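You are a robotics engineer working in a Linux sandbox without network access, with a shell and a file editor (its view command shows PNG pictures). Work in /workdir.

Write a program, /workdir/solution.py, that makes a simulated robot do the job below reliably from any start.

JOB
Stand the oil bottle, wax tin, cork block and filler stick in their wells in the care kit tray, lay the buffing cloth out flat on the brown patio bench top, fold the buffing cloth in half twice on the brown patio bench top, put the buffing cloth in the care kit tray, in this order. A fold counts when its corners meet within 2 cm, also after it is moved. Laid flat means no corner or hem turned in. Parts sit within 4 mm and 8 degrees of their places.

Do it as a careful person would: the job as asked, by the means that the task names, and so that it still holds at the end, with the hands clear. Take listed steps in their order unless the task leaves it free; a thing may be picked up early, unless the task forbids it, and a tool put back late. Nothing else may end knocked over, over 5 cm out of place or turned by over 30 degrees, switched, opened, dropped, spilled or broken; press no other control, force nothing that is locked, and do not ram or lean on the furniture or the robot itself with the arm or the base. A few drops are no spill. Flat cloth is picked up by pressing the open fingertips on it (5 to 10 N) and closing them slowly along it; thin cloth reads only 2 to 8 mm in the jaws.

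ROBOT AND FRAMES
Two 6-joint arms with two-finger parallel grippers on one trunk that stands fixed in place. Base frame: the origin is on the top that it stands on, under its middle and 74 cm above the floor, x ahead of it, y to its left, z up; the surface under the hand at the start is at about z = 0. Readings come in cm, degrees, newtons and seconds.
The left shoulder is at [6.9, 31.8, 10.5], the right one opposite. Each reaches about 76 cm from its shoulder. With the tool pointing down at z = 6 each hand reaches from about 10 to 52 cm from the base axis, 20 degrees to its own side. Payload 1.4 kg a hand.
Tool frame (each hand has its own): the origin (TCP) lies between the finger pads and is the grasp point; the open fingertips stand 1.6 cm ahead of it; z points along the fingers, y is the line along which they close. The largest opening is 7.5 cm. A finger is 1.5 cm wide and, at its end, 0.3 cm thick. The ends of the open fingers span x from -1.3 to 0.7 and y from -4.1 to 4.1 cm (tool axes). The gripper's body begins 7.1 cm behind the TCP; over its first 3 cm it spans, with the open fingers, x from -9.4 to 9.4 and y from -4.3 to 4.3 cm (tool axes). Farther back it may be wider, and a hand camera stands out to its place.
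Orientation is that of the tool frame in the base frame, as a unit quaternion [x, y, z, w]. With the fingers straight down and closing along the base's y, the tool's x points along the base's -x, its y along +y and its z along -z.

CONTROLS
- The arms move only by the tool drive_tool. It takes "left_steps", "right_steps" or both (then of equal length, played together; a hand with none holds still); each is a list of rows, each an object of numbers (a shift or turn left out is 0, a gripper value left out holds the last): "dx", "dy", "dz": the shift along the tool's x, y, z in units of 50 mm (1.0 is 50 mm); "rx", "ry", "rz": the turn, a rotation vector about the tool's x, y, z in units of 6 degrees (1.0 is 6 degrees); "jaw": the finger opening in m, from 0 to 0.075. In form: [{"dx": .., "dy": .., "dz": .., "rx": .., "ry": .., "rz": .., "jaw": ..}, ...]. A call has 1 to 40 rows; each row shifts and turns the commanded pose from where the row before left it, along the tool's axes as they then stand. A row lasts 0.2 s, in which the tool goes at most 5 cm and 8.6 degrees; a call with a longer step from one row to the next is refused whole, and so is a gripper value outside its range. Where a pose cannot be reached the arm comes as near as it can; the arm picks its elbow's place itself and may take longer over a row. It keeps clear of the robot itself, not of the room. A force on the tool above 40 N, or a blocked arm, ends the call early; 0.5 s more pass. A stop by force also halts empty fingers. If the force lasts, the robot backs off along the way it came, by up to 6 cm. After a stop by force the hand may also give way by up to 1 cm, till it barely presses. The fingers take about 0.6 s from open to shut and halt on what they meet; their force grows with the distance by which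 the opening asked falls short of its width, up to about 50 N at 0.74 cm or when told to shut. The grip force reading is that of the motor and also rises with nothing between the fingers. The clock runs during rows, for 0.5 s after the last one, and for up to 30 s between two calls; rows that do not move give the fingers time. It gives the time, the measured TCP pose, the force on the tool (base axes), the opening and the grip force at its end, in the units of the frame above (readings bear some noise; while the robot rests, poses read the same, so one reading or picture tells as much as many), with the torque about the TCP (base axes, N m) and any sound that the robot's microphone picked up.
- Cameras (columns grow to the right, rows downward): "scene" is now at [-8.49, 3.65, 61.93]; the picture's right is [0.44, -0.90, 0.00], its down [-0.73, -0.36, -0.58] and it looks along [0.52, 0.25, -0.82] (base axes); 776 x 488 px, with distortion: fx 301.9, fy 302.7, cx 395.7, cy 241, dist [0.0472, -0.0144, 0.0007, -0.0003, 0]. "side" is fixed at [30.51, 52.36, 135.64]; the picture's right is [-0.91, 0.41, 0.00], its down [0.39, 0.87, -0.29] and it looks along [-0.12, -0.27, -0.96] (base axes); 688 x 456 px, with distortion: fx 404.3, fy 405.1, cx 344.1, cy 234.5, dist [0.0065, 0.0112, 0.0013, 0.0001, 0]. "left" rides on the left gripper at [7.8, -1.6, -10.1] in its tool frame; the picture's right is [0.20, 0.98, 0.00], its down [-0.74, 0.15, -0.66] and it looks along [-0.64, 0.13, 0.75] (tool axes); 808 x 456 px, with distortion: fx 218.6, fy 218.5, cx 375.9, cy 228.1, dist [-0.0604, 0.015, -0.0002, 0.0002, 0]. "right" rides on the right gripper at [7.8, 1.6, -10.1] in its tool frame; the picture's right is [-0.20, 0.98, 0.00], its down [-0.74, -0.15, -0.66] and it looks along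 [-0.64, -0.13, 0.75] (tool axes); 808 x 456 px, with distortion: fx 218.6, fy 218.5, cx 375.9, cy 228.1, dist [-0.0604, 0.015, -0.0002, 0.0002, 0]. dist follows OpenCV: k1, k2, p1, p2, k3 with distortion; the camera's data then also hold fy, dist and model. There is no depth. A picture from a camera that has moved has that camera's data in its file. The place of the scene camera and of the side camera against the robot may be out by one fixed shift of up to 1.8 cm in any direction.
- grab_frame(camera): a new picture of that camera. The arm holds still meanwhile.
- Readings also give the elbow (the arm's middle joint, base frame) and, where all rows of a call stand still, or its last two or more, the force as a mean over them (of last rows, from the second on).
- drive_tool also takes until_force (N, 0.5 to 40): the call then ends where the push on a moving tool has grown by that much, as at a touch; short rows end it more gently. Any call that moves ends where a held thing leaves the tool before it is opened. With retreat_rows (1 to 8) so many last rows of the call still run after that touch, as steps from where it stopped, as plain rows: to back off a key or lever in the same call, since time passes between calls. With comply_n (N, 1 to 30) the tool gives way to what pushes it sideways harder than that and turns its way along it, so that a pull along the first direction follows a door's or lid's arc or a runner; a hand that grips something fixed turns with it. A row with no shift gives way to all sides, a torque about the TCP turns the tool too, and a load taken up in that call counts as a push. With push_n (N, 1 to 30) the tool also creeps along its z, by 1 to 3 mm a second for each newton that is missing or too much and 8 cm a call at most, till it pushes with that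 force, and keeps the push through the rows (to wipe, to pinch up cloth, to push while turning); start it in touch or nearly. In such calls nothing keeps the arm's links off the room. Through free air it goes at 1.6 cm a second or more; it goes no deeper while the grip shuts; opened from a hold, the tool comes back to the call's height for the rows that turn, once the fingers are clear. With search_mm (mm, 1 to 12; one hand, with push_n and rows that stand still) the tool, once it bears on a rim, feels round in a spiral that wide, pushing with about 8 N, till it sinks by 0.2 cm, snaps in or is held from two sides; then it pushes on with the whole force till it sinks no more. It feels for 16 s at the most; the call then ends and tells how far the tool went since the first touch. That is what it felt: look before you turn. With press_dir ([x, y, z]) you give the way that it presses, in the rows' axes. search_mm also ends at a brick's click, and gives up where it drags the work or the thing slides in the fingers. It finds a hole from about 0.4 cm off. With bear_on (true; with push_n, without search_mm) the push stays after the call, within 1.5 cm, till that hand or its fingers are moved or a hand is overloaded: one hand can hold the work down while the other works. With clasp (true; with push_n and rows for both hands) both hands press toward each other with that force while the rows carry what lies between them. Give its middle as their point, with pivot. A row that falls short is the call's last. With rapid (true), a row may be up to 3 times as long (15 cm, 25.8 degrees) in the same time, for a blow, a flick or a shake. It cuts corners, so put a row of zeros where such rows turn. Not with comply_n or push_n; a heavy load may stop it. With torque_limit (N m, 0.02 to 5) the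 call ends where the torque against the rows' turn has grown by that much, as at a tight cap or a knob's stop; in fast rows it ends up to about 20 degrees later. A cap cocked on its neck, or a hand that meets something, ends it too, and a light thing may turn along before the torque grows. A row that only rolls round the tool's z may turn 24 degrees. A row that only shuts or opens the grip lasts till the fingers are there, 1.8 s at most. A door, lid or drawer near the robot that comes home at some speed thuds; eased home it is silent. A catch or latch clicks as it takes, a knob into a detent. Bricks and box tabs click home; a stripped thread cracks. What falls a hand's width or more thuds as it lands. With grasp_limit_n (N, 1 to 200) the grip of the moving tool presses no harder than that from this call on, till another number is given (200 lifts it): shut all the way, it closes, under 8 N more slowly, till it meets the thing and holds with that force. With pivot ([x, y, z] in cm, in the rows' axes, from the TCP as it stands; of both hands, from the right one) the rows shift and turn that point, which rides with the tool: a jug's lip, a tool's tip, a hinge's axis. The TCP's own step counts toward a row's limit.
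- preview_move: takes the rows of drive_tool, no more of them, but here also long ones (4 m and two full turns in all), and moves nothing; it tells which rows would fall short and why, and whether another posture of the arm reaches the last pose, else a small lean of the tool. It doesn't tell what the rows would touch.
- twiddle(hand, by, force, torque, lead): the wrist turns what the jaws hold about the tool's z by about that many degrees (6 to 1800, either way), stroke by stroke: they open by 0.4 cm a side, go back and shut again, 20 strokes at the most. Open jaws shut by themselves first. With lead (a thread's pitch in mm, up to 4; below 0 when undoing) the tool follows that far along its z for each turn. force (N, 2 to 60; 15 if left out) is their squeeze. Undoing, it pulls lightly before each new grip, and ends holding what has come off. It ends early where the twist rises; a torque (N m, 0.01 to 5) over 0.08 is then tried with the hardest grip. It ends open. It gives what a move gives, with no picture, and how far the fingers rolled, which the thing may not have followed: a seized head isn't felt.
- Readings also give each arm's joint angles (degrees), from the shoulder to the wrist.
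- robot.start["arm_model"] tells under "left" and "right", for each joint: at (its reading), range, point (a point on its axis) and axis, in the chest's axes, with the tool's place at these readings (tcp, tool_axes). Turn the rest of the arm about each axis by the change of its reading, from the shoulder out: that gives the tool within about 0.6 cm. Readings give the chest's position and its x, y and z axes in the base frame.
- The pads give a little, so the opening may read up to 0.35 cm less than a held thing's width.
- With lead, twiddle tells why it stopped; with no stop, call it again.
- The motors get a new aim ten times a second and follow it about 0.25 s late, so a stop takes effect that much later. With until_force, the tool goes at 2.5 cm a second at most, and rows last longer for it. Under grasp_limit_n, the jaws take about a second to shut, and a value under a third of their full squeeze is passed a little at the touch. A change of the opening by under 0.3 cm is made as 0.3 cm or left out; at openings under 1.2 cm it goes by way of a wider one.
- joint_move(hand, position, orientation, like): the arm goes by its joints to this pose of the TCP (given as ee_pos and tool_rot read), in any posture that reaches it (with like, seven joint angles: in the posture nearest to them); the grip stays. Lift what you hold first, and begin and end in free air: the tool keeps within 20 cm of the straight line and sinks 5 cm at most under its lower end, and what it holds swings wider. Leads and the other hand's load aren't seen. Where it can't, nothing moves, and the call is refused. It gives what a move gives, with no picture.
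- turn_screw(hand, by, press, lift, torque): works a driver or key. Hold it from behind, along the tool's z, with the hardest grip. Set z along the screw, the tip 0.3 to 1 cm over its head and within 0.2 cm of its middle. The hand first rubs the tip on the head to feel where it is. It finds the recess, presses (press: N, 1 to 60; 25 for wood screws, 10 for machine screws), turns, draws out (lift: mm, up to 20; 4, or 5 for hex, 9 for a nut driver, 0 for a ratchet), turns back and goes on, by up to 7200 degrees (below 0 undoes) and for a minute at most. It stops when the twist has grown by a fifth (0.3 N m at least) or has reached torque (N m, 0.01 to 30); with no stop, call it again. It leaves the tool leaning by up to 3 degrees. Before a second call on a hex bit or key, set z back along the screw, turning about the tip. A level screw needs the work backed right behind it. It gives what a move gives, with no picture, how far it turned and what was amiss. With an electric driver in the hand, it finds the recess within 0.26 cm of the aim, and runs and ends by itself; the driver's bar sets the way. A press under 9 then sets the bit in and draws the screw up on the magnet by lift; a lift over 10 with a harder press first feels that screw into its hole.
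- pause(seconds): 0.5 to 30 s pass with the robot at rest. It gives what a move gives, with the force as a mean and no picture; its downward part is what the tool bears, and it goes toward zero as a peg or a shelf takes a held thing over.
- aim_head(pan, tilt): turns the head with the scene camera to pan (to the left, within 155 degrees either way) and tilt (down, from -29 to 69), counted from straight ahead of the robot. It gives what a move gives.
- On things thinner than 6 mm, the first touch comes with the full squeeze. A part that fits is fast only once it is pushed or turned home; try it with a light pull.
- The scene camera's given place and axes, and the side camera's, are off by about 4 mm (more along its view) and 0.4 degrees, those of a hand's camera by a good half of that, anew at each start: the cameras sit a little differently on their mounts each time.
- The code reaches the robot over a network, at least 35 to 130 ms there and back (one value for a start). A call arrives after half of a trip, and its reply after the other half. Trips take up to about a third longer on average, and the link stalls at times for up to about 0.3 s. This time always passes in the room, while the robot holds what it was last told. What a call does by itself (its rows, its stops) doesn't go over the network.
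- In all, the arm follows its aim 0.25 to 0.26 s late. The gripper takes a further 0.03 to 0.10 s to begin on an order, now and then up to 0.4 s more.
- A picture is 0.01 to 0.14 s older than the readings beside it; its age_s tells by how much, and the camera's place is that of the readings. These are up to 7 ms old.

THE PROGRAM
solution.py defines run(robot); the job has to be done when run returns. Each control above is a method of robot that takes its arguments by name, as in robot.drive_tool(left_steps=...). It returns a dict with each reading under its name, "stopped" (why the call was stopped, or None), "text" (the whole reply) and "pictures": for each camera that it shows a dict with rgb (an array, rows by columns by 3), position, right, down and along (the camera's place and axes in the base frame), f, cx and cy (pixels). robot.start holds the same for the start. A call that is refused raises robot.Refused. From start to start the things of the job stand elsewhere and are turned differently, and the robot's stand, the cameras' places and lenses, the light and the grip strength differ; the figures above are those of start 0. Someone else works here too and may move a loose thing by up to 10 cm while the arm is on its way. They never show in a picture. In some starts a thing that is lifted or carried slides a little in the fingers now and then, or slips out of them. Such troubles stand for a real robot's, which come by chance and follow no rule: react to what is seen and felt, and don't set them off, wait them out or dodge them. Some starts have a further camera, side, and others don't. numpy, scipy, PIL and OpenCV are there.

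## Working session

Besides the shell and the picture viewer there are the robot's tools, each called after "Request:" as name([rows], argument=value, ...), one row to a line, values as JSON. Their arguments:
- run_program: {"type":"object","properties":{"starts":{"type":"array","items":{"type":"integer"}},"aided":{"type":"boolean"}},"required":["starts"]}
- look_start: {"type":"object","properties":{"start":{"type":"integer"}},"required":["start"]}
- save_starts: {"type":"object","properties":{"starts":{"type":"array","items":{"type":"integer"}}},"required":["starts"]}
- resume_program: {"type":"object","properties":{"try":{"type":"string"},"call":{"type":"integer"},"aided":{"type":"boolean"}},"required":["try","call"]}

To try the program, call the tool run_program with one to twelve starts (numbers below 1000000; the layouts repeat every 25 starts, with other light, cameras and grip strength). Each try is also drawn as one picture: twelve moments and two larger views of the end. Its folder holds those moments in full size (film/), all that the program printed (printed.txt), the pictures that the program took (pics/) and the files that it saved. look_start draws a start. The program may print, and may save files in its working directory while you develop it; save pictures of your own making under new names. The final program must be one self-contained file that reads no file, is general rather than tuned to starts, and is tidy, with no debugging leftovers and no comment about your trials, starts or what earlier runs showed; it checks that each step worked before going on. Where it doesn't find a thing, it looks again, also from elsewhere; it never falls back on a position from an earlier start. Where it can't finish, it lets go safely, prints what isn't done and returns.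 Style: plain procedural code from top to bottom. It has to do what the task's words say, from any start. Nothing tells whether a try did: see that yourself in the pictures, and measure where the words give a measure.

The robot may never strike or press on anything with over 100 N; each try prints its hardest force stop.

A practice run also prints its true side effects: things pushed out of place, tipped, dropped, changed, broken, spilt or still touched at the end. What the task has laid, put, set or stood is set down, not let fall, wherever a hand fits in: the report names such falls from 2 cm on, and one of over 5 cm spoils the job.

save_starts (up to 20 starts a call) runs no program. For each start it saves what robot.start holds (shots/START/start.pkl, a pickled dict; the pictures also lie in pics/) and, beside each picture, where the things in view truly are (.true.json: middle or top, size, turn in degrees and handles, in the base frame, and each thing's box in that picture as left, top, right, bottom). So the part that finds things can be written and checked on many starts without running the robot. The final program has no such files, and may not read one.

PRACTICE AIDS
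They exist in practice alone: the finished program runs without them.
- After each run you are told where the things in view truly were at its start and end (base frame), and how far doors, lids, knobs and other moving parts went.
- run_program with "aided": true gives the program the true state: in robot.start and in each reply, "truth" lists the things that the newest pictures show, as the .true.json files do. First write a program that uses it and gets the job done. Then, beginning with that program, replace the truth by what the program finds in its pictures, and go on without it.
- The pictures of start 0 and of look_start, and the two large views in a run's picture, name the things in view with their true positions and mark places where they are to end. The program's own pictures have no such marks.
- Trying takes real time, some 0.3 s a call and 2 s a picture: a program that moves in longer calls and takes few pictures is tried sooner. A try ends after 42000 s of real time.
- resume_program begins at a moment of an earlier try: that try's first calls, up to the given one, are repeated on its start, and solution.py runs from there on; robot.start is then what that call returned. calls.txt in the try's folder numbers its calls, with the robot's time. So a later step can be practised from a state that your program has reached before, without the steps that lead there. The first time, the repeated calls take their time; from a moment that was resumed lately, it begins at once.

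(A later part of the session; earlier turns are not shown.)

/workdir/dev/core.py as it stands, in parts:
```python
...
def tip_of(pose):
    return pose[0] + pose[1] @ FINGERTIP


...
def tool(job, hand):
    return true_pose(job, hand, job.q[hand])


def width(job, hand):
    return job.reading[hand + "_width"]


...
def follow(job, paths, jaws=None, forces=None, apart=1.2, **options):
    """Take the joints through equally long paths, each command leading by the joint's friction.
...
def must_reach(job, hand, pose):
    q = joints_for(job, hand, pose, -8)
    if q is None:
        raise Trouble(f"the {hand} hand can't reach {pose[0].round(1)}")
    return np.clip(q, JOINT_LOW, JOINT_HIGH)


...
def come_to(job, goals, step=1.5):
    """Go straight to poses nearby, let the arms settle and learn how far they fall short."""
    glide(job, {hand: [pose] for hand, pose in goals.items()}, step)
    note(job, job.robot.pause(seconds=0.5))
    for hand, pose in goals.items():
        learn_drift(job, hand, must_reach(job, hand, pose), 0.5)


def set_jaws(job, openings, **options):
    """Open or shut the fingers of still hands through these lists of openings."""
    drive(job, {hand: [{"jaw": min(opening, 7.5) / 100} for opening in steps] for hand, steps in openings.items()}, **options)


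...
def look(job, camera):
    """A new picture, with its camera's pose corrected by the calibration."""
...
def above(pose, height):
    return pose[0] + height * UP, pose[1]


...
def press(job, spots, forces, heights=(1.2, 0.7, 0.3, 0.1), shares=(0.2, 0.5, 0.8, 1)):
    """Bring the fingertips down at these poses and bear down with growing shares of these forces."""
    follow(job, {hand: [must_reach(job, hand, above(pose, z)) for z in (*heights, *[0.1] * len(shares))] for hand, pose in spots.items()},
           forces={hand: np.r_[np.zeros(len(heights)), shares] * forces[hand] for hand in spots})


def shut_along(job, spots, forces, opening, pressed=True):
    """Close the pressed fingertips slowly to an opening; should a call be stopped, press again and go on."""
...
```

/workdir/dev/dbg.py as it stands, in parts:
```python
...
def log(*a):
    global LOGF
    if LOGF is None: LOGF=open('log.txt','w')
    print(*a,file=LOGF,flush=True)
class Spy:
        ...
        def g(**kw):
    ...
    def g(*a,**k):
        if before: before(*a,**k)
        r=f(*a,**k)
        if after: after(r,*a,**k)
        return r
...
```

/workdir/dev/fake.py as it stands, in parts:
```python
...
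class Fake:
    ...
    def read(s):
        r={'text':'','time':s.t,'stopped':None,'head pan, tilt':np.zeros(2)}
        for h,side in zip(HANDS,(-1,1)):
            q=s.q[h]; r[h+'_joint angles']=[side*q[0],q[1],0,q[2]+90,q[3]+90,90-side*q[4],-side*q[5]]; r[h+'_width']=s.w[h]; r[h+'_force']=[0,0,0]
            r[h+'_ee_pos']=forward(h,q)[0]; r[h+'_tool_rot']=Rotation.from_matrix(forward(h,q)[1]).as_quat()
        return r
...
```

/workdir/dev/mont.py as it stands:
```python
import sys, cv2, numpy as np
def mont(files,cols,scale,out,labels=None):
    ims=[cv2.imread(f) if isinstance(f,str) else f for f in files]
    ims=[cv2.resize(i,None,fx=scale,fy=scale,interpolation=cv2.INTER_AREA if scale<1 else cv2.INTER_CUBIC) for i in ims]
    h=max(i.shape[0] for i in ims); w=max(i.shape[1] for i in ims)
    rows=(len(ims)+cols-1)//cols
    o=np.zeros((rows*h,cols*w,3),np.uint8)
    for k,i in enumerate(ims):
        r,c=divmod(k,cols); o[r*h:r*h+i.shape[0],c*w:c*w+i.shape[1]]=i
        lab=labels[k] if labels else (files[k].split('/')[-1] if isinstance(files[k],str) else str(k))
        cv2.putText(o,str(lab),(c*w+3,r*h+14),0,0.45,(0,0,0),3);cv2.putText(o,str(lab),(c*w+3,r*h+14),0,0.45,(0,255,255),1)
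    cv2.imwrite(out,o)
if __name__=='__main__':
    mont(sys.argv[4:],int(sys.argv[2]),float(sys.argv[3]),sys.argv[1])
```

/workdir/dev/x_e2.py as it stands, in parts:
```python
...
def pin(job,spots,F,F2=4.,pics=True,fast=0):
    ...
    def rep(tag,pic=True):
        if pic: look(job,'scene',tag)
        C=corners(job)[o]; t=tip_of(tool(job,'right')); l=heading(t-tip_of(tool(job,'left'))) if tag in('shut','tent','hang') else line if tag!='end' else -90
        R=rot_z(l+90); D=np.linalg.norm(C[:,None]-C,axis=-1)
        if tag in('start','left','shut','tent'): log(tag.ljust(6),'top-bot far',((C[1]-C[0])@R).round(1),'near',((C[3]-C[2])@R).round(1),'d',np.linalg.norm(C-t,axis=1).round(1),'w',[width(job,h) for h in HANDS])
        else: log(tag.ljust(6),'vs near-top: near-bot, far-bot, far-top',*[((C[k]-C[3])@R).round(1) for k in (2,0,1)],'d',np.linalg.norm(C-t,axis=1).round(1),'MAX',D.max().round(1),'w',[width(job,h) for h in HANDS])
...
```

```bash
cd /workdir; cat dev/x_e2.py; echo ------; cat dev/x_all.py; echo -----; cat dev/dbg.py; cat dev/v.sh; cat dev/sum.sh; cat dev/queue.txt; cat dev/build.py
```

```text
import sys; sys.path.insert(0,'/workdir/dev')
from dbg import *
def pin(job,spots,F,F2=4.,pics=True,fast=0):
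    hs=list(spots); see=lambda t:[look(job,h,t) for h in hs if pics]
    come_to(job,{h:above(p,1.6) for h,p in spots.items()})
    press(job,spots,dict.fromkeys(hs,F)); see('pressed')
    if fast:
        try: set_jaws(job,{h:[1.3] for h in hs},grasp_limit_n=200)
        except Trouble: shut_along(job,spots,dict.fromkeys(hs,F),1.3,False)
    else: shut_along(job,spots,dict.fromkeys(hs,F),1.3)
    shut_along(job,spots,dict.fromkeys(hs,F2),0,False); see('shut')
    log('  pin',[(h,width(job,h),(tip_of(tool(job,h))-tip_of(spots[h])).round(1)) for h in hs])
@guarded
def run(robot,box):
    v=variant(); g=lambda k,d:getattr(v,k,d); job=resume(robot,box,v.run,v.call)
    shape=see_cloth(job); fold,hems,angle=facing_side(shape,180 if g('turn',0) else 125)
    if g('turn',0):
        slide(job,(fold+hems)/2,np.array([37.0,-21.0]),1.05*wrap(115-angle),{hand:3*direction(angle)+12*direction(angle+side) for hand,side in zip(HANDS,(-90,90))},0,5.0)
        shape=see_cloth(job); fold,hems,angle=facing_side(shape,125)
    job.hook('fold',shape); C=corners(job); line=wrap(angle-180); X=direction(line+90)
    o=np.argsort(C[:,:2]@X); o=[*sorted(o[2:],key=lambda k:C[k,2]),*sorted(o[:2],key=lambda k:C[k,2])] if not g('o',0) else v.o
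    def rep(tag,pic=True):
        if pic: look(job,'scene',tag)
        C=corners(job)[o]; t=tip_of(tool(job,'right')); l=heading(t-tip_of(tool(job,'left'))) if tag in('shut','tent','hang') else line if tag!='end' else -90
        R=rot_z(l+90); D=np.linalg.norm(C[:,None]-C,axis=-1)
        if tag in('start','left','shut','tent'): log(tag.ljust(6),'top-bot far',((C[1]-C[0])@R).round(1),'near',((C[3]-C[2])@R).round(1),'d',np.linalg.norm(C-t,axis=1).round(1),'w',[width(job,h) for h in HANDS])
        else: log(tag.ljust(6),'vs near-top: near-bot, far-bot, far-top',*[((C[k]-C[3])@R).round(1) for k in (2,0,1)],'d',np.linalg.norm(C-t,axis=1).round(1),'MAX',D.max().round(1),'w',[width(job,h) for h in HANDS])
    log('order',o); rep('start',False)
    hems=hems+X*((C.mean(0)[:2]-hems)@X)
    spots={"left":tip_pose(at_height(fold+g('inL',1.1)*direction(line)+g('bL',0)*X,0),attitude(line,30)),
           "right":tip_pose(at_height(hems-g('inR',2.4)*direction(line)+g('bR',0)*X,0),rot(at_height(g('lean',0)*direction(line),0))@attitude(line,-12))}
    travel(job,{h:above(p,4) for h,p in spots.items()},{'left':g('opL',g('op',6.)),'right':g('op',6.)}); note(job,job.robot.pause(seconds=.5))
    for h in HANDS: aim_by_cloth(job,h,shape)
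    if g('both',0): pin(job,spots,g('F',10.),fast=g('fast',0))
    else:
        pin(job,{'left':spots['left']},g('F',10.),fast=g('fast',0))
        if g('lift',2.5): come_to(job,{'left':above(spots['left'],g('lift',2.5))})
        rep('left')
        pin(job,{'right':spots['right']},g('F',10.),fast=g('fast',0))
    rep('shut')
    core.check_halves=lambda job,spots,line:(carry(job,{h:[at_height(tip_of(p),7)] for h,p in spots.items()},step=2),rep('tent'),look(job,'left','tent'),look(job,'right','tent'))
    H=job.hook; job.hook=lambda n:rep(n)
    drape(job,spots,line,-13.,g('dl',40))
    shape=see_cloth(job); H('fold',shape); rep('end',False)
------
import sys; sys.path.insert(0,'/workdir/dev')
from dbg import *
@guarded
def run(robot,box):
    B=core.begin
    def begin(r): job=B(r); box.append(job); hooks(job); return job
    core.begin=begin; core.print=log
    S=core.stand_in_well
    def stand(job,part): S(job,part); log('DONE',part.name,job.reading['time'],robot.calls)
    core.stand_in_well=stand
    core.run(robot); log('END',box[0].reading['time'],robot.calls)
-----
"""dev helpers: truth, logging"""
import os,sys,pickle,time,core
from core import *
np.set_printoptions(precision=2,suppress=True,linewidth=200)
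def start_no(): return int(os.getcwd().split('start')[-1])
LOGF=None
def log(*a):
    global LOGF
    if LOGF is None: LOGF=open('log.txt','w')
    print(*a,file=LOGF,flush=True)
class Spy:
    """wraps robot: remembers truth, keeps pictures"""
    def __init__(s,robot): s.r=robot; s.start=robot.start; s.Refused=robot.Refused; s.truth={t['name']:t for t in robot.start.get('truth') or []}; s.n=0; s.pics=[]; s.calls=0; s.t0=time.time(); s.cmd={h:read_pose(robot.start,h) for h in HANDS}; s.moves=[]
    def __getattr__(s,name):
        f=getattr(s.r,name)
        def g(**kw):
            r=f(**kw); s.calls+=1
            if name=='drive_tool':
                for h in HANDS:
                    if h+'_steps' not in kw: continue
                    Q=[]
                    for w in kw[h+'_steps']:
                        s.cmd[h]=compose(s.cmd[h],(5*np.array([w.get(k,0) for k in('dx','dy','dz')]),rot(6*np.array([w.get(k,0) for k in('rx','ry','rz')])))); Q.append(inverse(h,s.cmd[h]))
                    if r['stopped']: s.cmd[h]=read_pose(r,h)
                    s.moves.append((h,Q,inverse(h,read_pose(r,h)),r['stopped'],s.calls))
            if name=='grab_frame':
                s.n+=1; s.truth.update({t['name']:t for t in r.get('truth') or []}); s.seen=[t['name'] for t in r.get('truth') or []]
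            elif r.get('stopped'): log('STOPPED',name,r['stopped'][:170])
            elif name=='drive_tool' and 'out of reach' in r['text']: log('SHORT',[l for l in r['text'].splitlines() if 'out of reach' in l],[np.round(r[h+'_ee_pos']).tolist() for h in HANDS],[np.round(r[h+'_joint angles']).tolist() for h in HANDS])
            return r
        return g
_look=core.look
def look(job,camera,tag=''):
    v=_look(job,camera); v.cam=camera; v.tag=tag; v.truth=dict(job.robot.truth); v.reading={k:x for k,x in job.reading.items() if k not in('pictures','text','truth','arm_model')}; v.arms={h:job.q[h].copy() for h in HANDS}
    w=SimpleNamespace(**vars(v)); os.makedirs('v',exist_ok=True); w.file=f'v/{len(job.robot.pics):03d}.png'; cv2.imwrite(w.file,v.rgb,[cv2.IMWRITE_PNG_COMPRESSION,1]); w.rgb=None; w.hidden=np.packbits(v.hidden); w.call=job.robot.calls
    job.robot.pics.append(w); return v
core.look=look
def dump(job):
    job.trace=job.hook=None
    pickle.dump((SimpleNamespace(**{k:v for k,v in vars(job).items() if k!='robot'}),job.robot.pics),open('views.pkl','wb'))
def load(run,keep=None):
    job,V=pickle.load(open(f'/workdir/runs/{run}/views.pkl','rb')); V=[v for v in V if not keep or keep(v)]; job.trace=print
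    for v in V:
        v.rgb=cv2.imread(f'/workdir/runs/{run}/{v.file}') if hasattr(v,'file') else cv2.imdecode(v.png,1); v.hidden=np.unpackbits(v.hidden)[:v.rgb[:,:,0].size].reshape(v.rgb.shape[:2])>0
    return job,V
def keep(job,name): pickle.dump(SimpleNamespace(**{k:v for k,v in vars(job).items() if k not in('robot','reading','trace','hook')}),open(f'job_{name}.pkl','wb')); log('KEEP',name,'calls',job.robot.calls,'t',job.reading['time'])
def restore(robot,run,name):
    job=pickle.load(open(f'/workdir/runs/{run}/job_{name}.pkl','rb')); job.robot=robot; job.trace=log; job.failed_spots=[]; job.hook=lambda name:cloth(job,'h '+name); note(job,robot.start); job.load=getattr(job,'load',dict.fromkeys(HANDS,np.zeros((0,3)))); return job
def miss(job,hand,pose):
    p,R=tool(job,hand); return p-pose[0],rotvec(R@pose[1].T)
def cloth(job,tag,cam='scene'):
    look(job,cam,tag); return truth_log(job,tag)
def truth_log(job,tag):
    t=job.robot.truth['buffing cloth']; C=np.array(t['own_corners'])
    log('CLOTH',tag,'' if 'buffing cloth' in job.robot.seen else 'STALE',C.tolist(),t['lies_open'],'t',job.reading['time'],'calls',job.robot.calls)
    return C
def tag(job,name): job.robot.pics[-1].tag=name
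def spread(C): return round(max(norm(a[:2]-b[:2]) for a in C for b in C),1)
def wrap_fn(name,after=None,before=None):
    f=getattr(core,name)
    def g(*a,**k):
        if before: before(*a,**k)
        r=f(*a,**k)
        if after: after(r,*a,**k)
        return r
    setattr(core,name,g); globals()[name]=g
def _take(job,shape,spots,**k):
    [v for v in job.robot.pics if v.cam=='scene'][-1].spots=spots
wrap_fn('take',before=_take)
def _pinched(r,job,spots,*a,**k):
    for h,p in spots.items(): log('  pinch',h,tip_of(p)[:2].round(1),'yaw',round(heading(p[1][:,1])-90),'tilt',round(math.degrees(math.acos(-p[1][2,2]))),'off',(tip_of(tool(job,h))-tip_of(p)).round(1),'w',width(job,h))
wrap_fn('pinch',_pinched)
def _pressed(r,job,spots,force,*a,**k):
    log('  press',force,*[((tip_of(tool(job,h))-tip_of(p)).round(1),job.reading[h+'_force']) for h,p in spots.items()])
wrap_fn('press',_pressed)
def true_parts(job,seated=True):
    for part in PARTS:
        job.places[part.name]=compose(job.tray,(at_height(part.seat,.6),np.eye(3)))

def parts_from_truth(job):
    for part in PARTS:
        for n,t in job.robot.truth.items():
            if n.endswith(part.name): job.places[part.name]=(at_height(t['centre'],t['foot_top_z'][0]),rot_z(t['yaw']+90))
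def state(job,name):
    shape=see_cloth(job); t=job.robot.truth['buffing cloth']['lies_open']; tag(job,f'{name} {t} {shape.cover:.2f}'); C=truth_log(job,name)
    if shape.cover>.7 or name[0]!='s':
        q=four_sides(shape); log('  quad',q.corners.round(1).tolist(),'sides',q.sides.round(1),'gaps',q.gaps.round(1)); shape.quad=q
    if name[0]!='s':
        D=np.linalg.norm(C[:,None]-C,axis=-1); log('  pairs',np.sort(D[np.triu_indices(4,1)]).round(1))
    return shape,t
def guarded(f):
    def run(robot):
        import traceback
        box=[]
        try: f(Spy(robot),box)
        except Exception as e: log('FAILED',traceback.format_exc()[-900:])
        finally:
            if box: dump(box[0])
    return run
def end_job(robot,run):
    job=pickle.load(open(f'/workdir/runs/{run}/views.pkl','rb'))[0]; job.robot=robot; job.trace=log; note(job,robot.start); return job
def corners(job): return np.array(job.robot.truth['buffing cloth']['own_corners'])
def closeup(job,hand,point,tag,yaw=None,z=7):
    yaw=bearing(hand,point) if yaw is None else yaw
    p=at_height(np.array(point[:2])-3*direction(yaw),z)
    travel(job,{hand:nearest_pose(job,hand,p,attitude(yaw,10),job.q[hand])},{hand:7.5}); note(job,job.robot.pause(seconds=.5)); look(job,hand,tag); return truth_log(job,tag)
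def dist(job,tag,cam='scene'):
    C=cloth(job,tag,cam); log('  d01 d12 d23 d30 d02 d13',[float(round(norm(C[i]-C[j]),1)) for i,j in ((0,1),(1,2),(2,3),(3,0),(0,2),(1,3))]); return C
def take_at(job,pts,yaws=None):
    spots={h:pinch_pose(job,h,np.array(p[:2]),(yaws or {}).get(h,0)) for h,p in pts.items()}
    travel(job,{h:above(p,4) for h,p in spots.items()},dict.fromkeys(spots,4)); pinch(job,spots); return spots
def rapid(job,hands,offsets):
    rows={}
    for h in hands:
        base=job.command[h]; poses=[base]+[(base[0]+np.array(o[:3],float),rot(np.array(o[3:6] if len(o)>3 else (0,0,0),float))@base[1]) for o in offsets]
        rows[h]=[row_between(a,b) for a,b in zip(poses,poses[1:])]; job.command[h]=poses[-1]
    drive(job,rows,rapid=True)
def jshake(job,hands,dqs):
    rows={}
    for h in hands:
        q=inverse(h,job.command[h]); poses=[job.command[h]]+[forward(h,q+np.array(d,float)) for d in dqs]
        rows[h]=[row_between(a,b) for a,b in zip(poses,poses[1:])]; job.command[h]=poses[-1]
    t=job.reading['time']; drive(job,rows,rapid=True); log('  shake took',round(job.reading['time']-t,1),len(dqs),[l for l in job.reading['text'].split('\n') if 'reach' in l or 'stop' in l])
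def variant():
    import fcntl
    with open('/workdir/dev/queue.txt','r+') as f:
        fcntl.flock(f,fcntl.LOCK_EX); L=f.read().splitlines(); f.seek(0); f.truncate(); f.write('\n'.join(L[1:]))
    log('VARIANT',L[0]); return SimpleNamespace(**eval('dict(%s)'%L[0]))
def flat108(robot,box):
    job=restore(robot,'042_start108','parts'); box.append(job)
    travel(job,{h:above(rest_pose(job,h),1) for h in HANDS})
    return job,state(job,'s5')[0]
def pairs(job,tag,cam='scene',P=((0,1),(3,2))):
    look(job,cam,tag); C=corners(job); log('PAIRS',tag,*[(C[j]-C[i]).round(1) for i,j in P],'z',C[:,2],'tips',*[tip_of(tool(job,h)).round(1) for h in HANDS],'w',[width(job,h) for h in HANDS],'' if 'buffing cloth' in job.robot.seen else 'STALE'); return C
def move_tips(job,routes,axes,step=2.5): carry(job,routes,axes,step)
def half108(robot,box,run='052_start108'):
    job=end_job(robot,run); box.append(job); job.hook=lambda n:None
    job.command={h:read_pose(robot.start,h) for h in HANDS}
    for k in range(2): travel(job,{h:above(rest_pose(job,h),1-k) for h in HANDS})
    return job,state(job,'f1')[0]
LIMIT=[1150]
def hooks(job):
    job.trace=log; count=itertools.count()
    def hook(name,shape=None):
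        if shape is None: look(job,'scene')
        t=job.robot.truth['buffing cloth']; C=np.array(t['own_corners']); D=np.sort(np.linalg.norm(C[:,None]-C,axis=-1)[np.triu_indices(4,1)]).round(1); k=next(count)
        s=f"@{k} {name} call {job.robot.calls} t {job.reading['time']:.0f} open {t['lies_open']}"+('' if 'buffing cloth' in job.robot.seen else ' STALE')
        if shape is not None:
            s+=f' cover {shape.cover:.2f}'
            if name!='flat' or shape.cover>.75: q=four_sides(shape); s+=f' sides {q.sides.round(1)} gaps {q.gaps.round(1)}'
            pickle.dump(SimpleNamespace(**{k:v for k,v in vars(job).items() if k not in('robot','reading','trace','hook')}),open(f'job_{job.robot.calls}.pkl','wb'))
        if name!='flat': s+=f' pairs {D} w {[width(job,h) for h in HANDS]}'
        if name=='flat' and job.reading['time']>LIMIT[0]: log(s); raise KeyError('time')
        log(s); log('   C',C.tolist()); [v for v in job.robot.pics if v.cam=='scene'][-1].tag=f"{name}{k} {t['lies_open']}"
    job.hook=hook
def resume(robot,box,run,call):
    job=pickle.load(open(f'/workdir/runs/{run}/job_{call}.pkl','rb')); job.robot=robot; job.aim=getattr(job,'aim',dict.fromkeys(HANDS,np.zeros(3))); job.edge=getattr(job,'edge',job.tray[0][0]+29.5); note(job,robot.start); box.append(job); hooks(job); return job
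#!/bin/bash
for r in "$@"; do grep -v "  press\|^aim\|^   C\|^order\|^@0\|^start\|^  File\|^    \|^Traceback" /workdir/runs/${r}_*/log.txt | sed 's/vs near-top: near-bot, far-bot, far-top//; s/array//g; s/; the commanded.*//; s/STOPPED drive_tool stopped/STOP/; s/: the held thing left the tool//' | cut -c1-170; done
#!/bin/bash
for f in /workdir/runs/$1*/log.txt; do echo "== $(dirname $f | sed 's/.*\///') parts $(grep DONE $f | tail -1 | cut -d' ' -f4-) : $(grep '^@.* flat' $f | sed 's/.*open \([0-9.]*\).*/\1/' | tr '\n' ' ')"; grep -e '^@' $f | grep -B1 -e ' hang ' | head -1 | cut -c1-150;  grep -e '^@' -e TROUBLE -e FAILED -e Error -e Stopped -e balance $f | grep -v '^@.* flat' | uniq -c | sed 's/^ *1 //' | cut -c1-190; done
import glob,sys
src='\n\n'.join(open(f).read().rstrip('\n')+'\n' for f in sorted(glob.glob('/workdir/dev/src/*.py')))
open('/workdir/dev/core.py','w').write(src)
if 'final' in sys.argv: open('/workdir/solution.py','w').write(src)
```

```bash
cd /workdir; dev/v.sh 128 129 130 131; grep -h "^start\|^order" runs/128*/log.txt; cat dev/raw.py; cat dev/show.py
```

```text
VARIANT run='125_start130',call=7,op=7.4,both=1,F=18
STOP in row 2 (left hand)
STOP in row 2 (right hand)
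STOP in row 10 (left hand)
  pin [('left', 0.49, ([-0.1, -0.1,  0.4])), ('right', 1.03, ([-0.5, -0.3, -0.1]))]
shut   top-bot far [-0.9  0.1  0. ] near [-0.3  0.   0.2] d [15.3 14.4 14.6 14.9] w [0.49, 1.03]
tent   top-bot far [-0.9  0.2  0. ] near [-0.4  0.1  0.2] d [14.2 13.3 14.3 14.5] w [0.43, 1.0]
hang    [ 0.2  0.5 -0.3] [ 3.4  0.5 -0.9] [2.7 0.1 0.6] d [15.3 13.9 14.9 14.8] MAX 3.6 w [0.43, 0.42]
@1 fold call 35 t 737 open 0.26 cover 0.27 sides [17.8 18.2 18.7 17.6] gaps [0.2 0.6 0.4 0.6] pairs [0.6 0.6 0.9 1.  1.3 1.7] w [4.04, 4.02]
end     [0.6 0.6 0.1] [1.4 0.6 0.7] [0.2 0.3 0.5] d [44.3 43.5 44.2 43.5] MAX 1.7 w [4.04, 4.02]
VARIANT run='125_start130',call=7,op=7.4,both=1,F=20,bR=.5,bL=.5
STOP in row 3 (right hand)
STOP in row 4 (right hand)
  pin [('left', 0.48, ([-0.2, -0.3,  0.5])), ('right', 0.46, ([-0.4, -0. , -0. ]))]
shut   top-bot far [-1.   0.1 -0.1] near [-0.1 -0.1  0.2] d [15.  13.9 15.1 15.2] w [0.48, 0.46]
tent   top-bot far [-1.   0.1  0. ] near [-0.1 -0.1  0.2] d [13.9 13.  14.2 14.3] w [0.46, 0.45]
hang    [ 0.5 -0.   0.2] [ 3.3  1.3 -1.9] [3.1 0.3 0.5] d [16.  13.8 14.4 14.7] MAX 4.1 w [0.45, 0.45]
@1 fold call 32 t 734 open 0.27 cover 0.27 sides [17.3 17.9 19.6 17.9] gaps [0.3 0.5 0.3 1.3] pairs [0.2 0.7 0.9 2.3 2.9 3.1] w [3.94, 3.94]
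end     [0.1 0.1 0.1] [2.6 1.5 0.8] [0.5 0.7 0.3] d [44.2 42.7 42.2 42.1] MAX 3.1 w [3.94, 3.94]
VARIANT run='125_start130',call=7,op=7.4,both=1,F=20,bR=-.5,bL=-.5
STOP in row 3 (right hand)
STOP in row 4 (right hand)
  pin [('left', 0.27, ([-0.1, -0.3,  0.5])), ('right', 0.66, ([-0.3, -0.1, -0. ]))]
shut   top-bot far [-0.6  0.3  0.1] near [-0.  -0.1  0.2] d [15.7 15.  13.9 13.9] w [0.27, 0.66]
tent   top-bot far [-1.7 -0.1 -0.4] near [-0.  -0.1  0.2] d [14.3 13.1 12.9 12.8] w [0.27, 0.34]
hang    [ 0.2  0.3 -0.2] [ 3.1  0.9 -3.4] [ 3.   0.3 -1.6] d [16.2 14.5 13.5 13.4] MAX 4.7 w [0.26, 0.36]
@1 fold call 32 t 734 open 0.28 cover 0.28 sides [17.  18.  20.9 17.8] gaps [1.  1.2 1.3 0.8] pairs [0.5 1.8 2.2 2.5 3.8 4.2] w [3.94, 3.94]
end     [0.4 0.3 0. ] [4.2 0.5 0.3] [ 2.5 -0.2  0.1] d [44.2 42.9 42.1 41.7] MAX 4.2 w [3.94, 3.94]
VARIANT run='125_start130',call=7,op=7.4,both=1,F=20,bR=-.3,bL=.4,fast=1
STOP in row 3 (left hand)
  pin [('left', 0.49, ([-0.2, -0.3,  0.5])), ('right', 0.89, ([-0.3, -0.2, -0.1]))]
shut   top-bot far [-0.8  0.2  0.1] near [-0.2 -0.   0.2] d [15.3 14.5 14.1 14.4] w [0.49, 0.89]
tent   top-bot far [-1.   0.2  0. ] near [ 0.2 -0.1  0.2] d [13.9 13.  13.1 12.8] w [0.49, 0.4]
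hang    [ 0.3 -0.   0.3] [ 4.1  1.9 -2.9] [ 3.4  1.  -0.8] d [15.8 13.8 13.3 13.6] MAX 5.4 w [0.48, 0.4]
@1 fold call 30 t 730 open 0.28 cover 0.27 sides [17.  17.9 19.8 18.4] gaps [0.  0.5 0.2 2.5] pairs [0.2 2.1 2.3 2.3 4.4 4.6] w [3.98, 4.0]
end     [0.2 0.1 0.1] [3.9 2.4 0.3] [1.8 1.4 0.3] d [44.6 42.8 41.1 41. ] MAX 4.6 w [3.98, 4.0]
order [np.int64(2), np.int64(1), np.int64(3), np.int64(0)]
start  top-bot far [-0.6  0.4  0.1] near [-0.3  0.   0.2] d [59.5 59.  33.5 33.2] w [0.0, 0.0]
"""raw.py run tags cols scale [crop x0,y0,x1,y1]: the logged pictures as they are, true corners marked"""
from show import *
ims=[];lab=[]; tags=sys.argv[2].split(','); crop=eval(sys.argv[5]) if len(sys.argv)>5 else None
for d in sorted(sum([glob.glob(f'/workdir/runs/{r}*') for r in sys.argv[1].split(',')],[])):
    run=d.split('/')[-1]; job,V=load(run,lambda v:v.tag)
    for v in V:
        if v.tag and any(v.tag.startswith(t) for t in tags):
            im=v.rgb[:,:,::-1].copy(); t=v.truth.get('buffing cloth')
            for k,p in enumerate(t['own_corners']):
                c=tuple(int(x) for x in project(v,np.array(p,float))); cv2.circle(im,c,1,(0,0,255),-1); cv2.putText(im,str(k),(c[0]+5,c[1]),0,.35,(255,0,0),1)
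            if crop: im=im[crop[1]:crop[3],crop[0]:crop[2]]
            else: im=cv2.resize(im,(776,460))
            ims.append(im); lab.append(run[9:]+' '+v.tag)
mont(ims,int(sys.argv[3]),float(sys.argv[4]),'/workdir/dev/m1.png',lab)
"""show.py run[,run] [tagfilter] : top views of the logged scene/side pictures"""
import sys; sys.path.insert(0,'/workdir/dev')
from dbg import *
from mont import mont
import glob
def top(v,xs=(5,65),ys=(-58,12),cell=.22,z=0.2):
    G=grid_points(xs,ys,cell,z)[::-1,::-1]; im=sample(v.rgb.astype(np.float32),project(v,G)).astype(np.uint8)[:,:,::-1].copy()
    t=v.truth.get('buffing cloth')
    if t:
        for k,p in enumerate(t['own_corners']):
            p=on_plane(v,project(v,np.array(p,float)),z); c=(int((G[0,0,1]-p[1])/cell),int((G[0,0,0]-p[0])/cell)); cv2.circle(im,c,2,(0,0,255),-1); cv2.putText(im,str(k),(c[0]+3,c[1]),0,.4,(255,0,0),1)
    for h,p in getattr(v,'spots',{}).items():
        a,b=[tip_of(p)+s*2*p[1][:,1] for s in (1,-1)]; cv2.line(im,*[(int((G[0,0,1]-q[1])/cell),int((G[0,0,0]-q[0])/cell)) for q in (a,b)],(0,160,0) if h=='left' else (255,0,255),2)
    return im
if __name__=='__main__':
    ims=[];lab=[]; tags=sys.argv[2].split(',') if len(sys.argv)>2 else None
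    for d in sorted(sum([glob.glob(f'/workdir/runs/{r}*') for r in sys.argv[1].split(',')],[])):
        run=d.split('/')[-1]; job,V=load(run,lambda v:v.tag)
        for v in V:
            if v.tag and (not tags or any(v.tag.startswith(t) for t in tags)):
                if v.cam=='side': v.pose=v.given[0]+job.scene_error[:3],v.given[1]
                ims.append(top(v) if v.cam not in HANDS else cv2.resize(v.rgb[20:340,170:580,::-1],(319,273))); lab.append(run[9:]+' '+v.tag)
    mont(ims,int(sys.argv[3]) if len(sys.argv)>3 else min(5,len(ims)),float(sys.argv[4]) if len(sys.argv)>4 else 1,'/workdir/dev/m1.png',lab)
```

```bash
cd /workdir/dev; python3 raw.py 128,129,131 pressed,shut,tent,hang,fold 4 0.6
```

```text
(no output)
```

View /workdir/dev/m1.png

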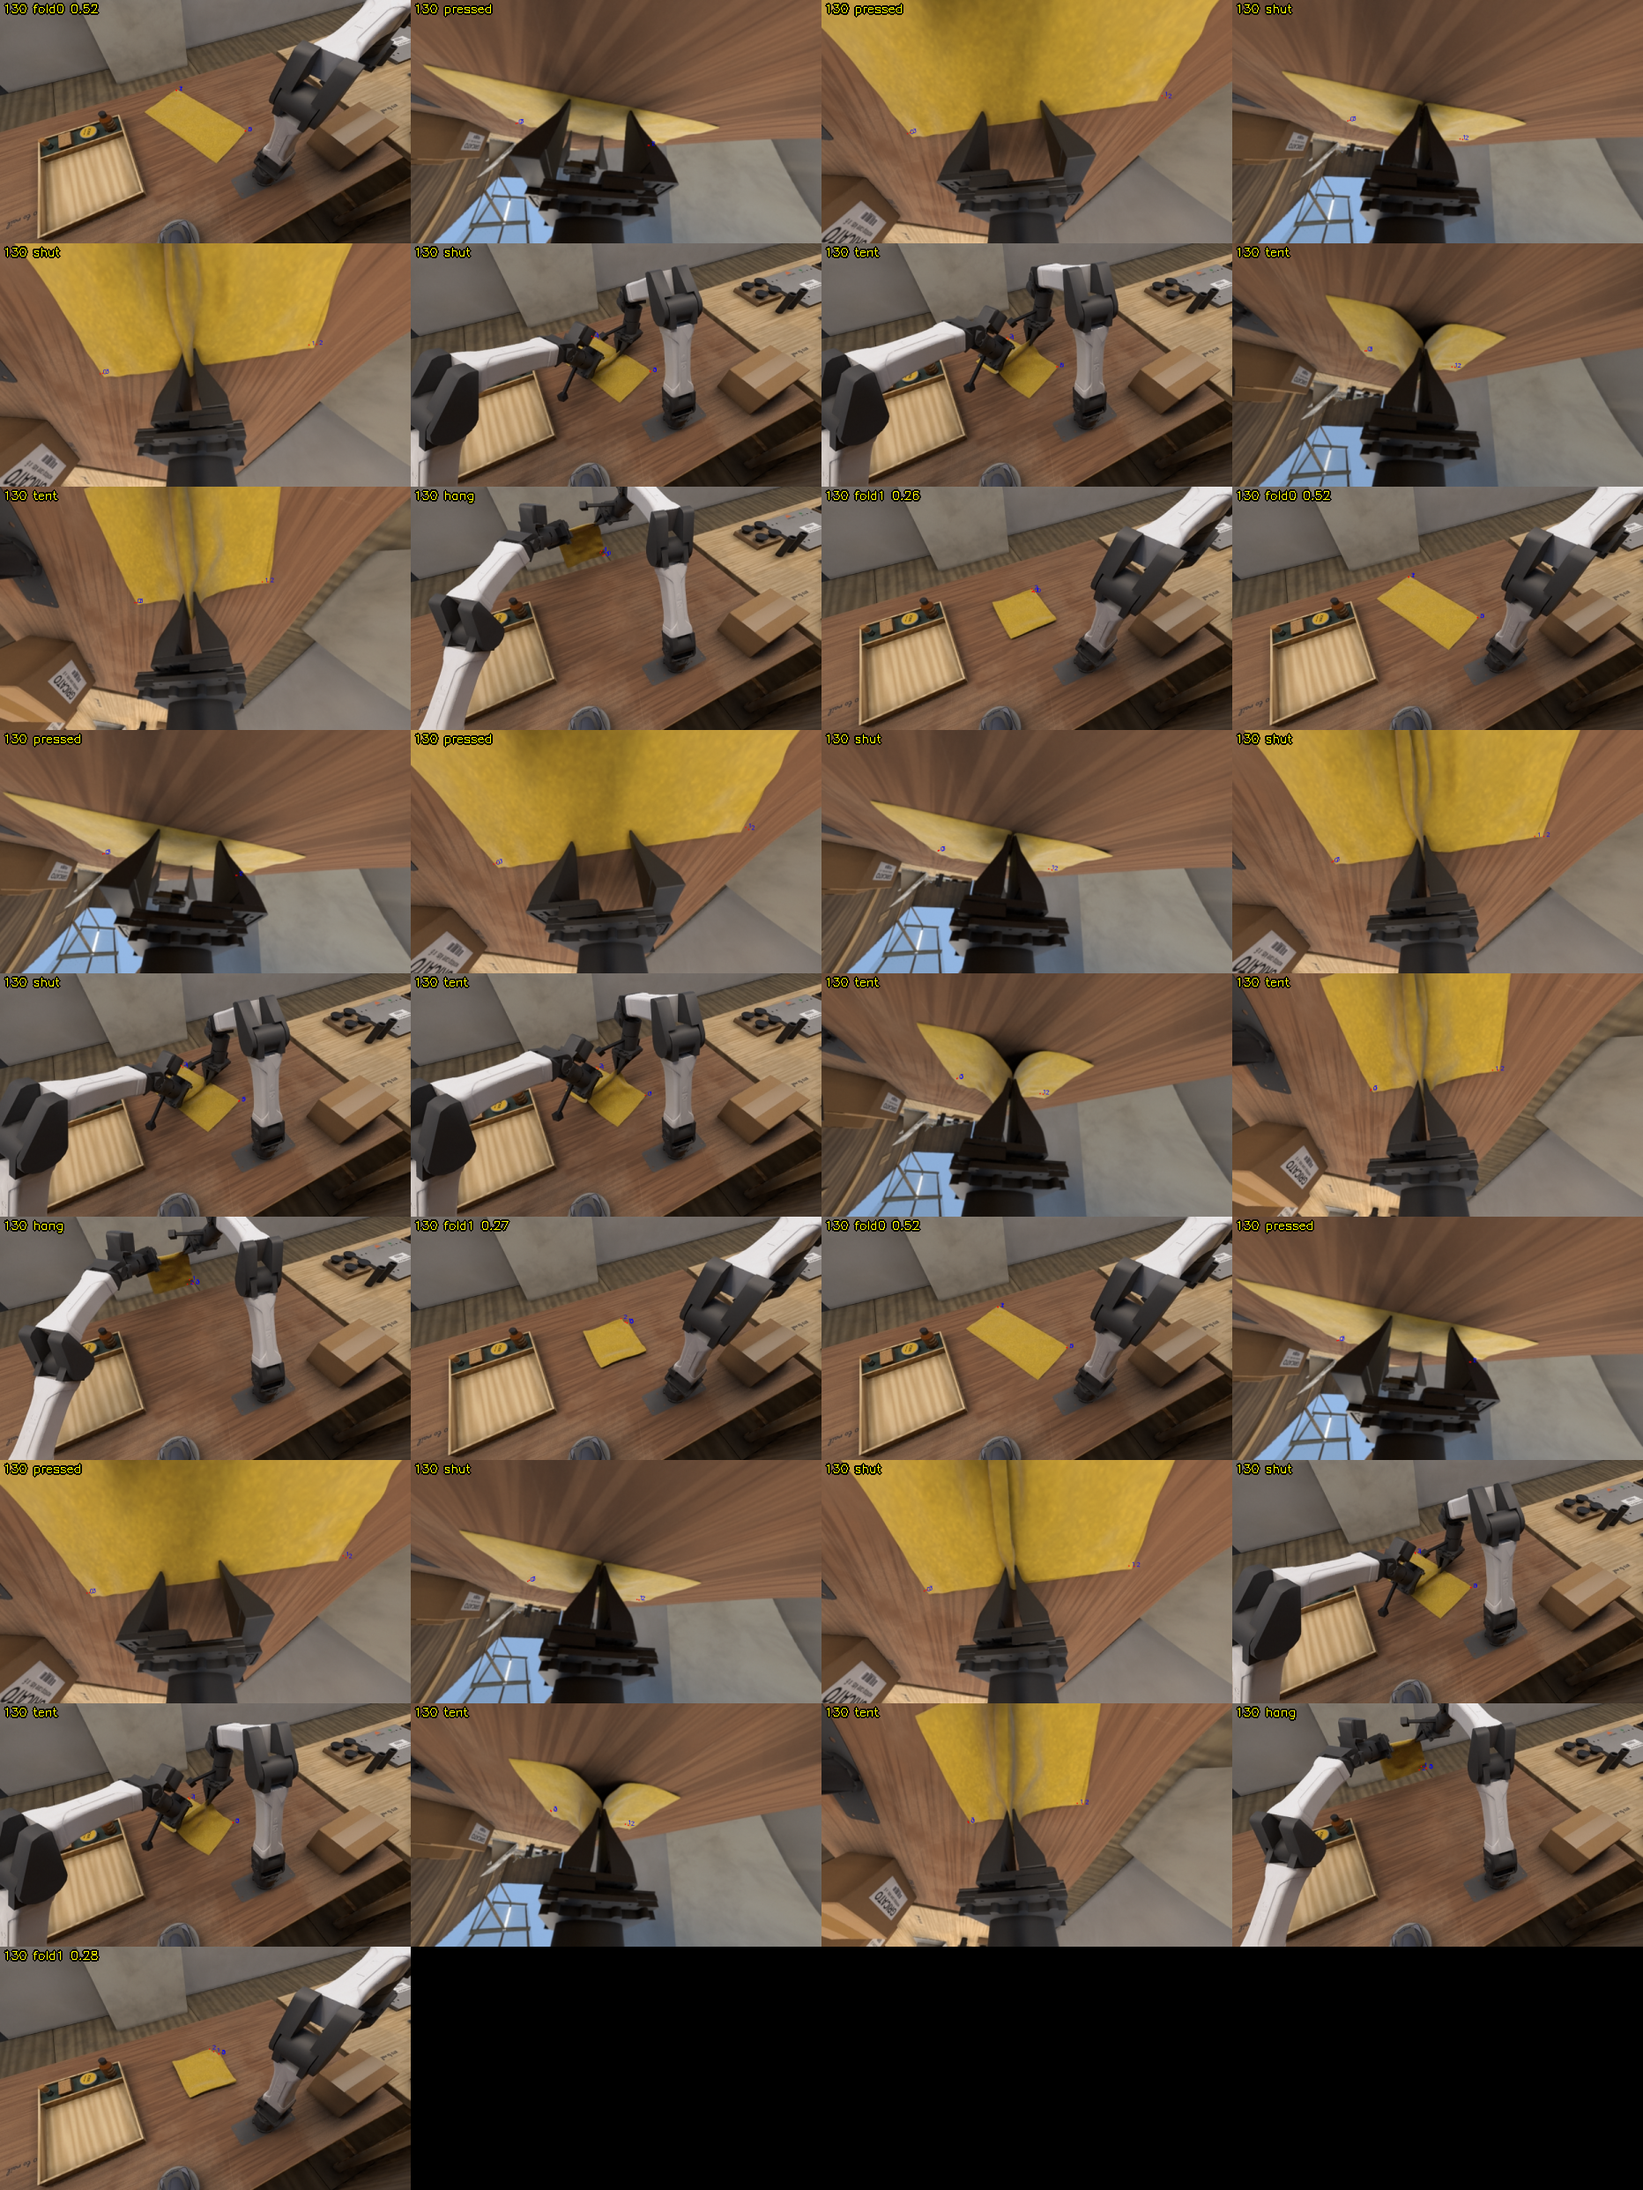

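```bash
cd /workdir/dev; python3 - <<'E'
s=open('x_e2.py').read()
a=s.index('def pin(');b=s.index('@guarded')
s=s[:a]+'''def pin(job,spots,F,g,pics=True):
    hs=list(spots); see=lambda t:[look(job,h,t) for h in hs if pics]; W=lambda t:log('  ',t,[(width(job,h),(tip_of(tool(job,h))-tip_of(spots[h])).round(1)) for h in hs])
    come_to(job,{h:above(p,1.6) for h,p in spots.items()})
    press(job,spots,dict.fromkeys(hs,F))
    def close(F,op):
        if g('fast',0):
            try: return set_jaws(job,{h:[op] for h in hs},grasp_limit_n=200)
            except Trouble: return shut_along(job,spots,dict.fromkeys(hs,F),op,False)
        shut_along(job,spots,dict.fromkeys(hs,F),op)
    close(F,g('stop',1.3)); see('mid'); W('mid')
    if g('re',0):
        follow(job,{h:[must_reach(job,h,above(p,z)) for z in (.1,.4,1.,1.2)] for h,p in spots.items()})
        set_jaws(job,{h:[g('re',0)] for h in hs}); see('up'); W('up')
        press(job,spots,dict.fromkeys(hs,g('F2',8.)),(.7,.3,.1)); close(g('F2',8.),1.3)
    if g('z2',0):
        z=g('z2',0)
        try: follow(job,{h:[must_reach(job,h,above(p,k)) for k in (.1,z,z,z,z)] for h,p in spots.items()},{h:[width(job,h)]*2+[0]*3 for h in hs})
        except Trouble: set_jaws(job,{h:[0]*2 for h in hs})
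    else: shut_along(job,spots,dict.fromkeys(hs,4.),0,False)
    see('shut'); W('pin')
'''+s[b:]
a=s.index("    if g('both',0)");b=s.index("    rep('shut')")
s=s[:a]+"    pin(job,spots,g('F',20.),g)\n"+s[b:]
s=s.replace("g('op',6.)","g('op',7.4)")
open('x_e2.py','w').write(s)
E
cat > queue.txt <<'E'
run='125_start130',call=7,op=7.4,stop=3.4,z2=.5
run='125_start130',call=7,op=7.4,stop=5.6,re=3.6,F2=10
run='125_start130',call=7,op=4.6,F=22
E
cp x_e2.py ../solution.py
```

```text
(no output)
```

Request:
resume_program(try="125_start130", call=357, aided=true)

```text
start 130: the program ran to its end; ended at 726 s after 30 calls; force stops 0; side effects: none; picture: runs/132_start130/film.png
truly, at the start (base frame, cm): worktop oil bottle middle [50.2, 34.7, 5.2], turned 119.0 degrees; wax tin middle [39.8, -10.5, 1.9], turned -20.0 degrees; cork block middle [54.2, 0.0, 1.9], turned 137.0 degrees; filler stick middle [59.3, 22.9, 3.4], turned 0.0 degrees; buffing cloth middle [9.4, 66.1, 2.1], its own corners [[22.5, 68.5, 0.4], [10.2, 70.7, 0.1], [-3.1, 69.0, 0.1], [5.3, 56.1, 0.1]], 20% lying open; brown patio bench top top [27.0, -15.0, 0.0], turned -90.0 degrees; care kit tray top [28.6, 17.0, 0.6], turned -90.0 degrees; care kit tray middle [32.5, 17.0, 1.8], turned 90.0 degrees
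truly, at the end (base frame, cm): worktop oil bottle middle [44.7, 8.1, 5.8], turned 55.0 degrees; wax tin middle [44.5, 14.8, 2.5], turned -19.0 degrees; cork block middle [44.6, 21.9, 2.5], turned -90.0 degrees; filler stick middle [44.7, 26.8, 4.0], turned -13.0 degrees; buffing cloth middle [32.9, -21.8, 0.4], its own corners [[40.5, -30.9, 0.1], [40.4, -30.5, 0.5], [42.0, -30.1, 1.0], [40.7, -30.7, 0.2]], 27% lying open; brown patio bench top top [27.0, -15.0, 0.0], turned -90.0 degrees; care kit tray top [28.6, 17.0, 0.6], turned -90.0 degrees; care kit carton middle [4.5, -61.0, 5.5], turned 96.0 degrees
```

Request:
resume_program(try="125_start130", call=357, aided=true)

```text
start 130: the program ran to its end; ended at 741 s after 39 calls; force stops 0; side effects: none; picture: runs/133_start130/film.png
truly, at the start (base frame, cm): worktop oil bottle middle [50.2, 34.7, 5.2], turned 119.0 degrees; wax tin middle [39.8, -10.5, 1.9], turned -20.0 degrees; cork block middle [54.2, 0.0, 1.9], turned 137.0 degrees; filler stick middle [59.3, 22.9, 3.4], turned 0.0 degrees; buffing cloth middle [9.4, 66.1, 2.1], its own corners [[22.5, 68.5, 0.4], [10.2, 70.7, 0.1], [-3.1, 69.0, 0.1], [5.3, 56.1, 0.1]], 20% lying open; brown patio bench top top [27.0, -15.0, 0.0], turned -90.0 degrees; care kit tray top [28.6, 17.0, 0.6], turned -90.0 degrees; care kit tray middle [32.5, 17.0, 1.8], turned 90.0 degrees
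truly, at the end (base frame, cm): worktop oil bottle middle [44.7, 8.1, 5.8], turned 55.0 degrees; wax tin middle [44.5, 14.8, 2.5], turned -19.0 degrees; cork block middle [44.6, 21.9, 2.5], turned -90.0 degrees; filler stick middle [44.7, 26.8, 4.0], turned -13.0 degrees; buffing cloth middle [34.3, -21.8, 0.4], its own corners [[40.9, -31.9, 0.1], [41.0, -31.1, 0.6], [42.5, -31.0, 0.9], [41.8, -30.6, 0.3]], 27% lying open; brown patio bench top top [27.0, -15.0, 0.0], turned -90.0 degrees; care kit tray top [28.6, 17.0, 0.6], turned -90.0 degrees; care kit carton middle [4.5, -61.0, 5.5], turned 96.0 degrees
```

Request:
resume_program(try="125_start130", call=357, aided=true)

```text
start 130: the program ran to its end; ended at 727 s after 30 calls; force stops 0; side effects: none; picture: runs/134_start130/film.png
truly, at the start (base frame, cm): worktop oil bottle middle [50.2, 34.7, 5.2], turned 119.0 degrees; wax tin middle [39.8, -10.5, 1.9], turned -20.0 degrees; cork block middle [54.2, 0.0, 1.9], turned 137.0 degrees; filler stick middle [59.3, 22.9, 3.4], turned 0.0 degrees; buffing cloth middle [9.4, 66.1, 2.1], its own corners [[22.5, 68.5, 0.4], [10.2, 70.7, 0.1], [-3.1, 69.0, 0.1], [5.3, 56.1, 0.1]], 20% lying open; brown patio bench top top [27.0, -15.0, 0.0], turned -90.0 degrees; care kit tray top [28.6, 17.0, 0.6], turned -90.0 degrees; care kit tray middle [32.5, 17.0, 1.8], turned 90.0 degrees
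truly, at the end (base frame, cm): worktop oil bottle middle [44.7, 8.1, 5.8], turned 55.0 degrees; wax tin middle [44.5, 14.8, 2.5], turned -19.0 degrees; cork block middle [44.6, 21.9, 2.5], turned -90.0 degrees; filler stick middle [44.7, 26.8, 4.0], turned -13.0 degrees; buffing cloth middle [36.1, -19.4, 0.7], its own corners [[41.9, -30.7, 0.1], [42.0, -30.2, 0.3], [48.7, -21.5, 1.3], [49.4, -17.8, 0.1]], 32% lying open; brown patio bench top top [27.0, -15.0, 0.0], turned -90.0 degrees; care kit tray top [28.6, 17.0, 0.6], turned -90.0 degrees; care kit carton middle [4.5, -61.0, 5.5], turned 96.0 degrees
```

```bash
cd /workdir; dev/v.sh 132 133 134; cd dev; python3 raw.py 132,133,134 mid,up,shut,tent 6 0.9 230,40,530,260
```

```text
VARIANT run='125_start130',call=7,op=7.4,stop=3.4,z2=.5
STOP in row 9 (left hand)
   mid [(3.3, ([-0.5,  0.2, -0.3])), (3.36, ([-0.4, -0.4, -0.3]))]
   pin [(0.32, ([0.2, 0.2, 0.9])), (0.36, ([-0.3,  0.2,  0.3]))]
shut   top-bot far [-1.4 -0.2 -0.2] near [-0.2 -0.   0.2] d [15.4 14.1 15.  15.3] w [0.32, 0.36]
tent   top-bot far [-1.3 -0.1 -0.2] near [-0.3  0.1  0.2] d [14.1 13.  14.5 14.7] w [0.32, 0.36]
hang    [ 0.8 -0.   0. ] [ 4.9  0.4 -1. ] [ 4.2 -0.1  0.9] d [15.4 13.6 14.7 14.9] MAX 5.0 w [0.32, 0.36]
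@1 fold call 30 t 726 open 0.27 cover 0.27 sides [17.5 17.8 18.8 17.6] gaps [0.3 0.4 0.1 0.7] pairs [0.3 0.5 0.6 1.6 1.7 1.9] w [4.0, 3.96]
end     [0.2 0.2 0.1] [1.5 0.8 0.9] [-0.1  0.4  0.4] d [43.8 42.9 43.1 42.9] MAX 1.9 w [4.0, 3.96]
VARIANT run='125_start130',call=7,op=7.4,stop=5.6,re=3.6,F2=10
STOP in row 4 (left hand)
   mid [(5.55, ([-0.5,  0.3, -0.6])), (5.54, ([-0.3, -0.3, -0.3]))]
   up [(3.63, ([-0.1,  0.5,  1. ])), (3.6, ([-0.4, -0.2,  0.6]))]
STOP in row 5 (right hand)
   pin [(0.36, ([-0. ,  0. ,  0.4])), (0.4, ([-0.2, -0.1, -0.1]))]
shut   top-bot far [-0.5  0.4  0.1] near [-0.  -0.1  0.2] d [15.7 15.2 15.4 15.4] w [0.36, 0.4]
tent   top-bot far [-0.5  0.4  0.1] near [-0.1 -0.2  0.2] d [14.6 14.  15.  15.1] w [0.34, 0.4]
hang    [ 0.1  1.5 -0.5] [ 2.   1.9 -1.5] [2.  1.4 0.1] d [16.2 14.7 15.4 15.3] MAX 3.1 w [0.34, 0.39]
@1 fold call 39 t 741 open 0.27 cover 0.28 sides [17.8 17.5 19.3 18.3] gaps [0.4 0.4 0.5 1.2] pairs [0.9 1.  1.  1.5 1.6 2. ] w [4.04, 3.99]
end     [0.9 1.3 0.2] [1.6 0.9 0.8] [0.1 0.8 0.5] d [43.5 42.8 43.7 42.4] MAX 2.0 w [4.04, 3.99]
VARIANT run='125_start130',call=7,op=4.6,F=22
   mid [(1.3, ([-0.1,  0.4, -0.4])), (1.33, ([-0.4, -0.5, -0.3]))]
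STOP in row 4 (right hand)
   pin [(0.26, ([ 0. , -0.2,  0.5])), (0.23, ([-0.2, -0.2, -0. ]))]
shut   top-bot far [-0.8  0.2  0.1] near [-0.3  0.3  0.2] d [16.5 15.7 15.9 16.2] w [0.26, 0.23]
tent   top-bot far [-1.2 -0.  -0.3] near [ 0.7 -0.5  0.2] d [15.6 14.6 15.7 15.1] w [0.26, 0.23]
hang    [-3.5 13.3 -4.4] [ 3.6 10.4 -5.9] [ 1.  -0.2  0.5] d [22.8 14.9 23.1 15.4] MAX 15.1 w [0.26, 0.23]
@1 fold call 30 t 726 open 0.32 cover 0.31 sides [17.7 16.7 28.4 24.7] gaps [ 0.7  0.3  1.3 10.3] pairs [ 0.5  4.  11.  11.5 14.4 14.9] w [3.96, 4.0]
end     [ 7.5 12.9  0. ] [6.8 9.2 1.2] [0.1 0.5 0.2] d [53.4 43.9 56.9 43.7] MAX 14.9 w [3.96, 4.0]
```

```bash
cd /workdir; ls runs | tail -3; cat dev/queue.txt; cd dev; python3 raw.py 132,133,134 mid,up,shut,tent 6 0.9 230,40,530,260
```

```text
132_start130
133_start130
134_start130
```

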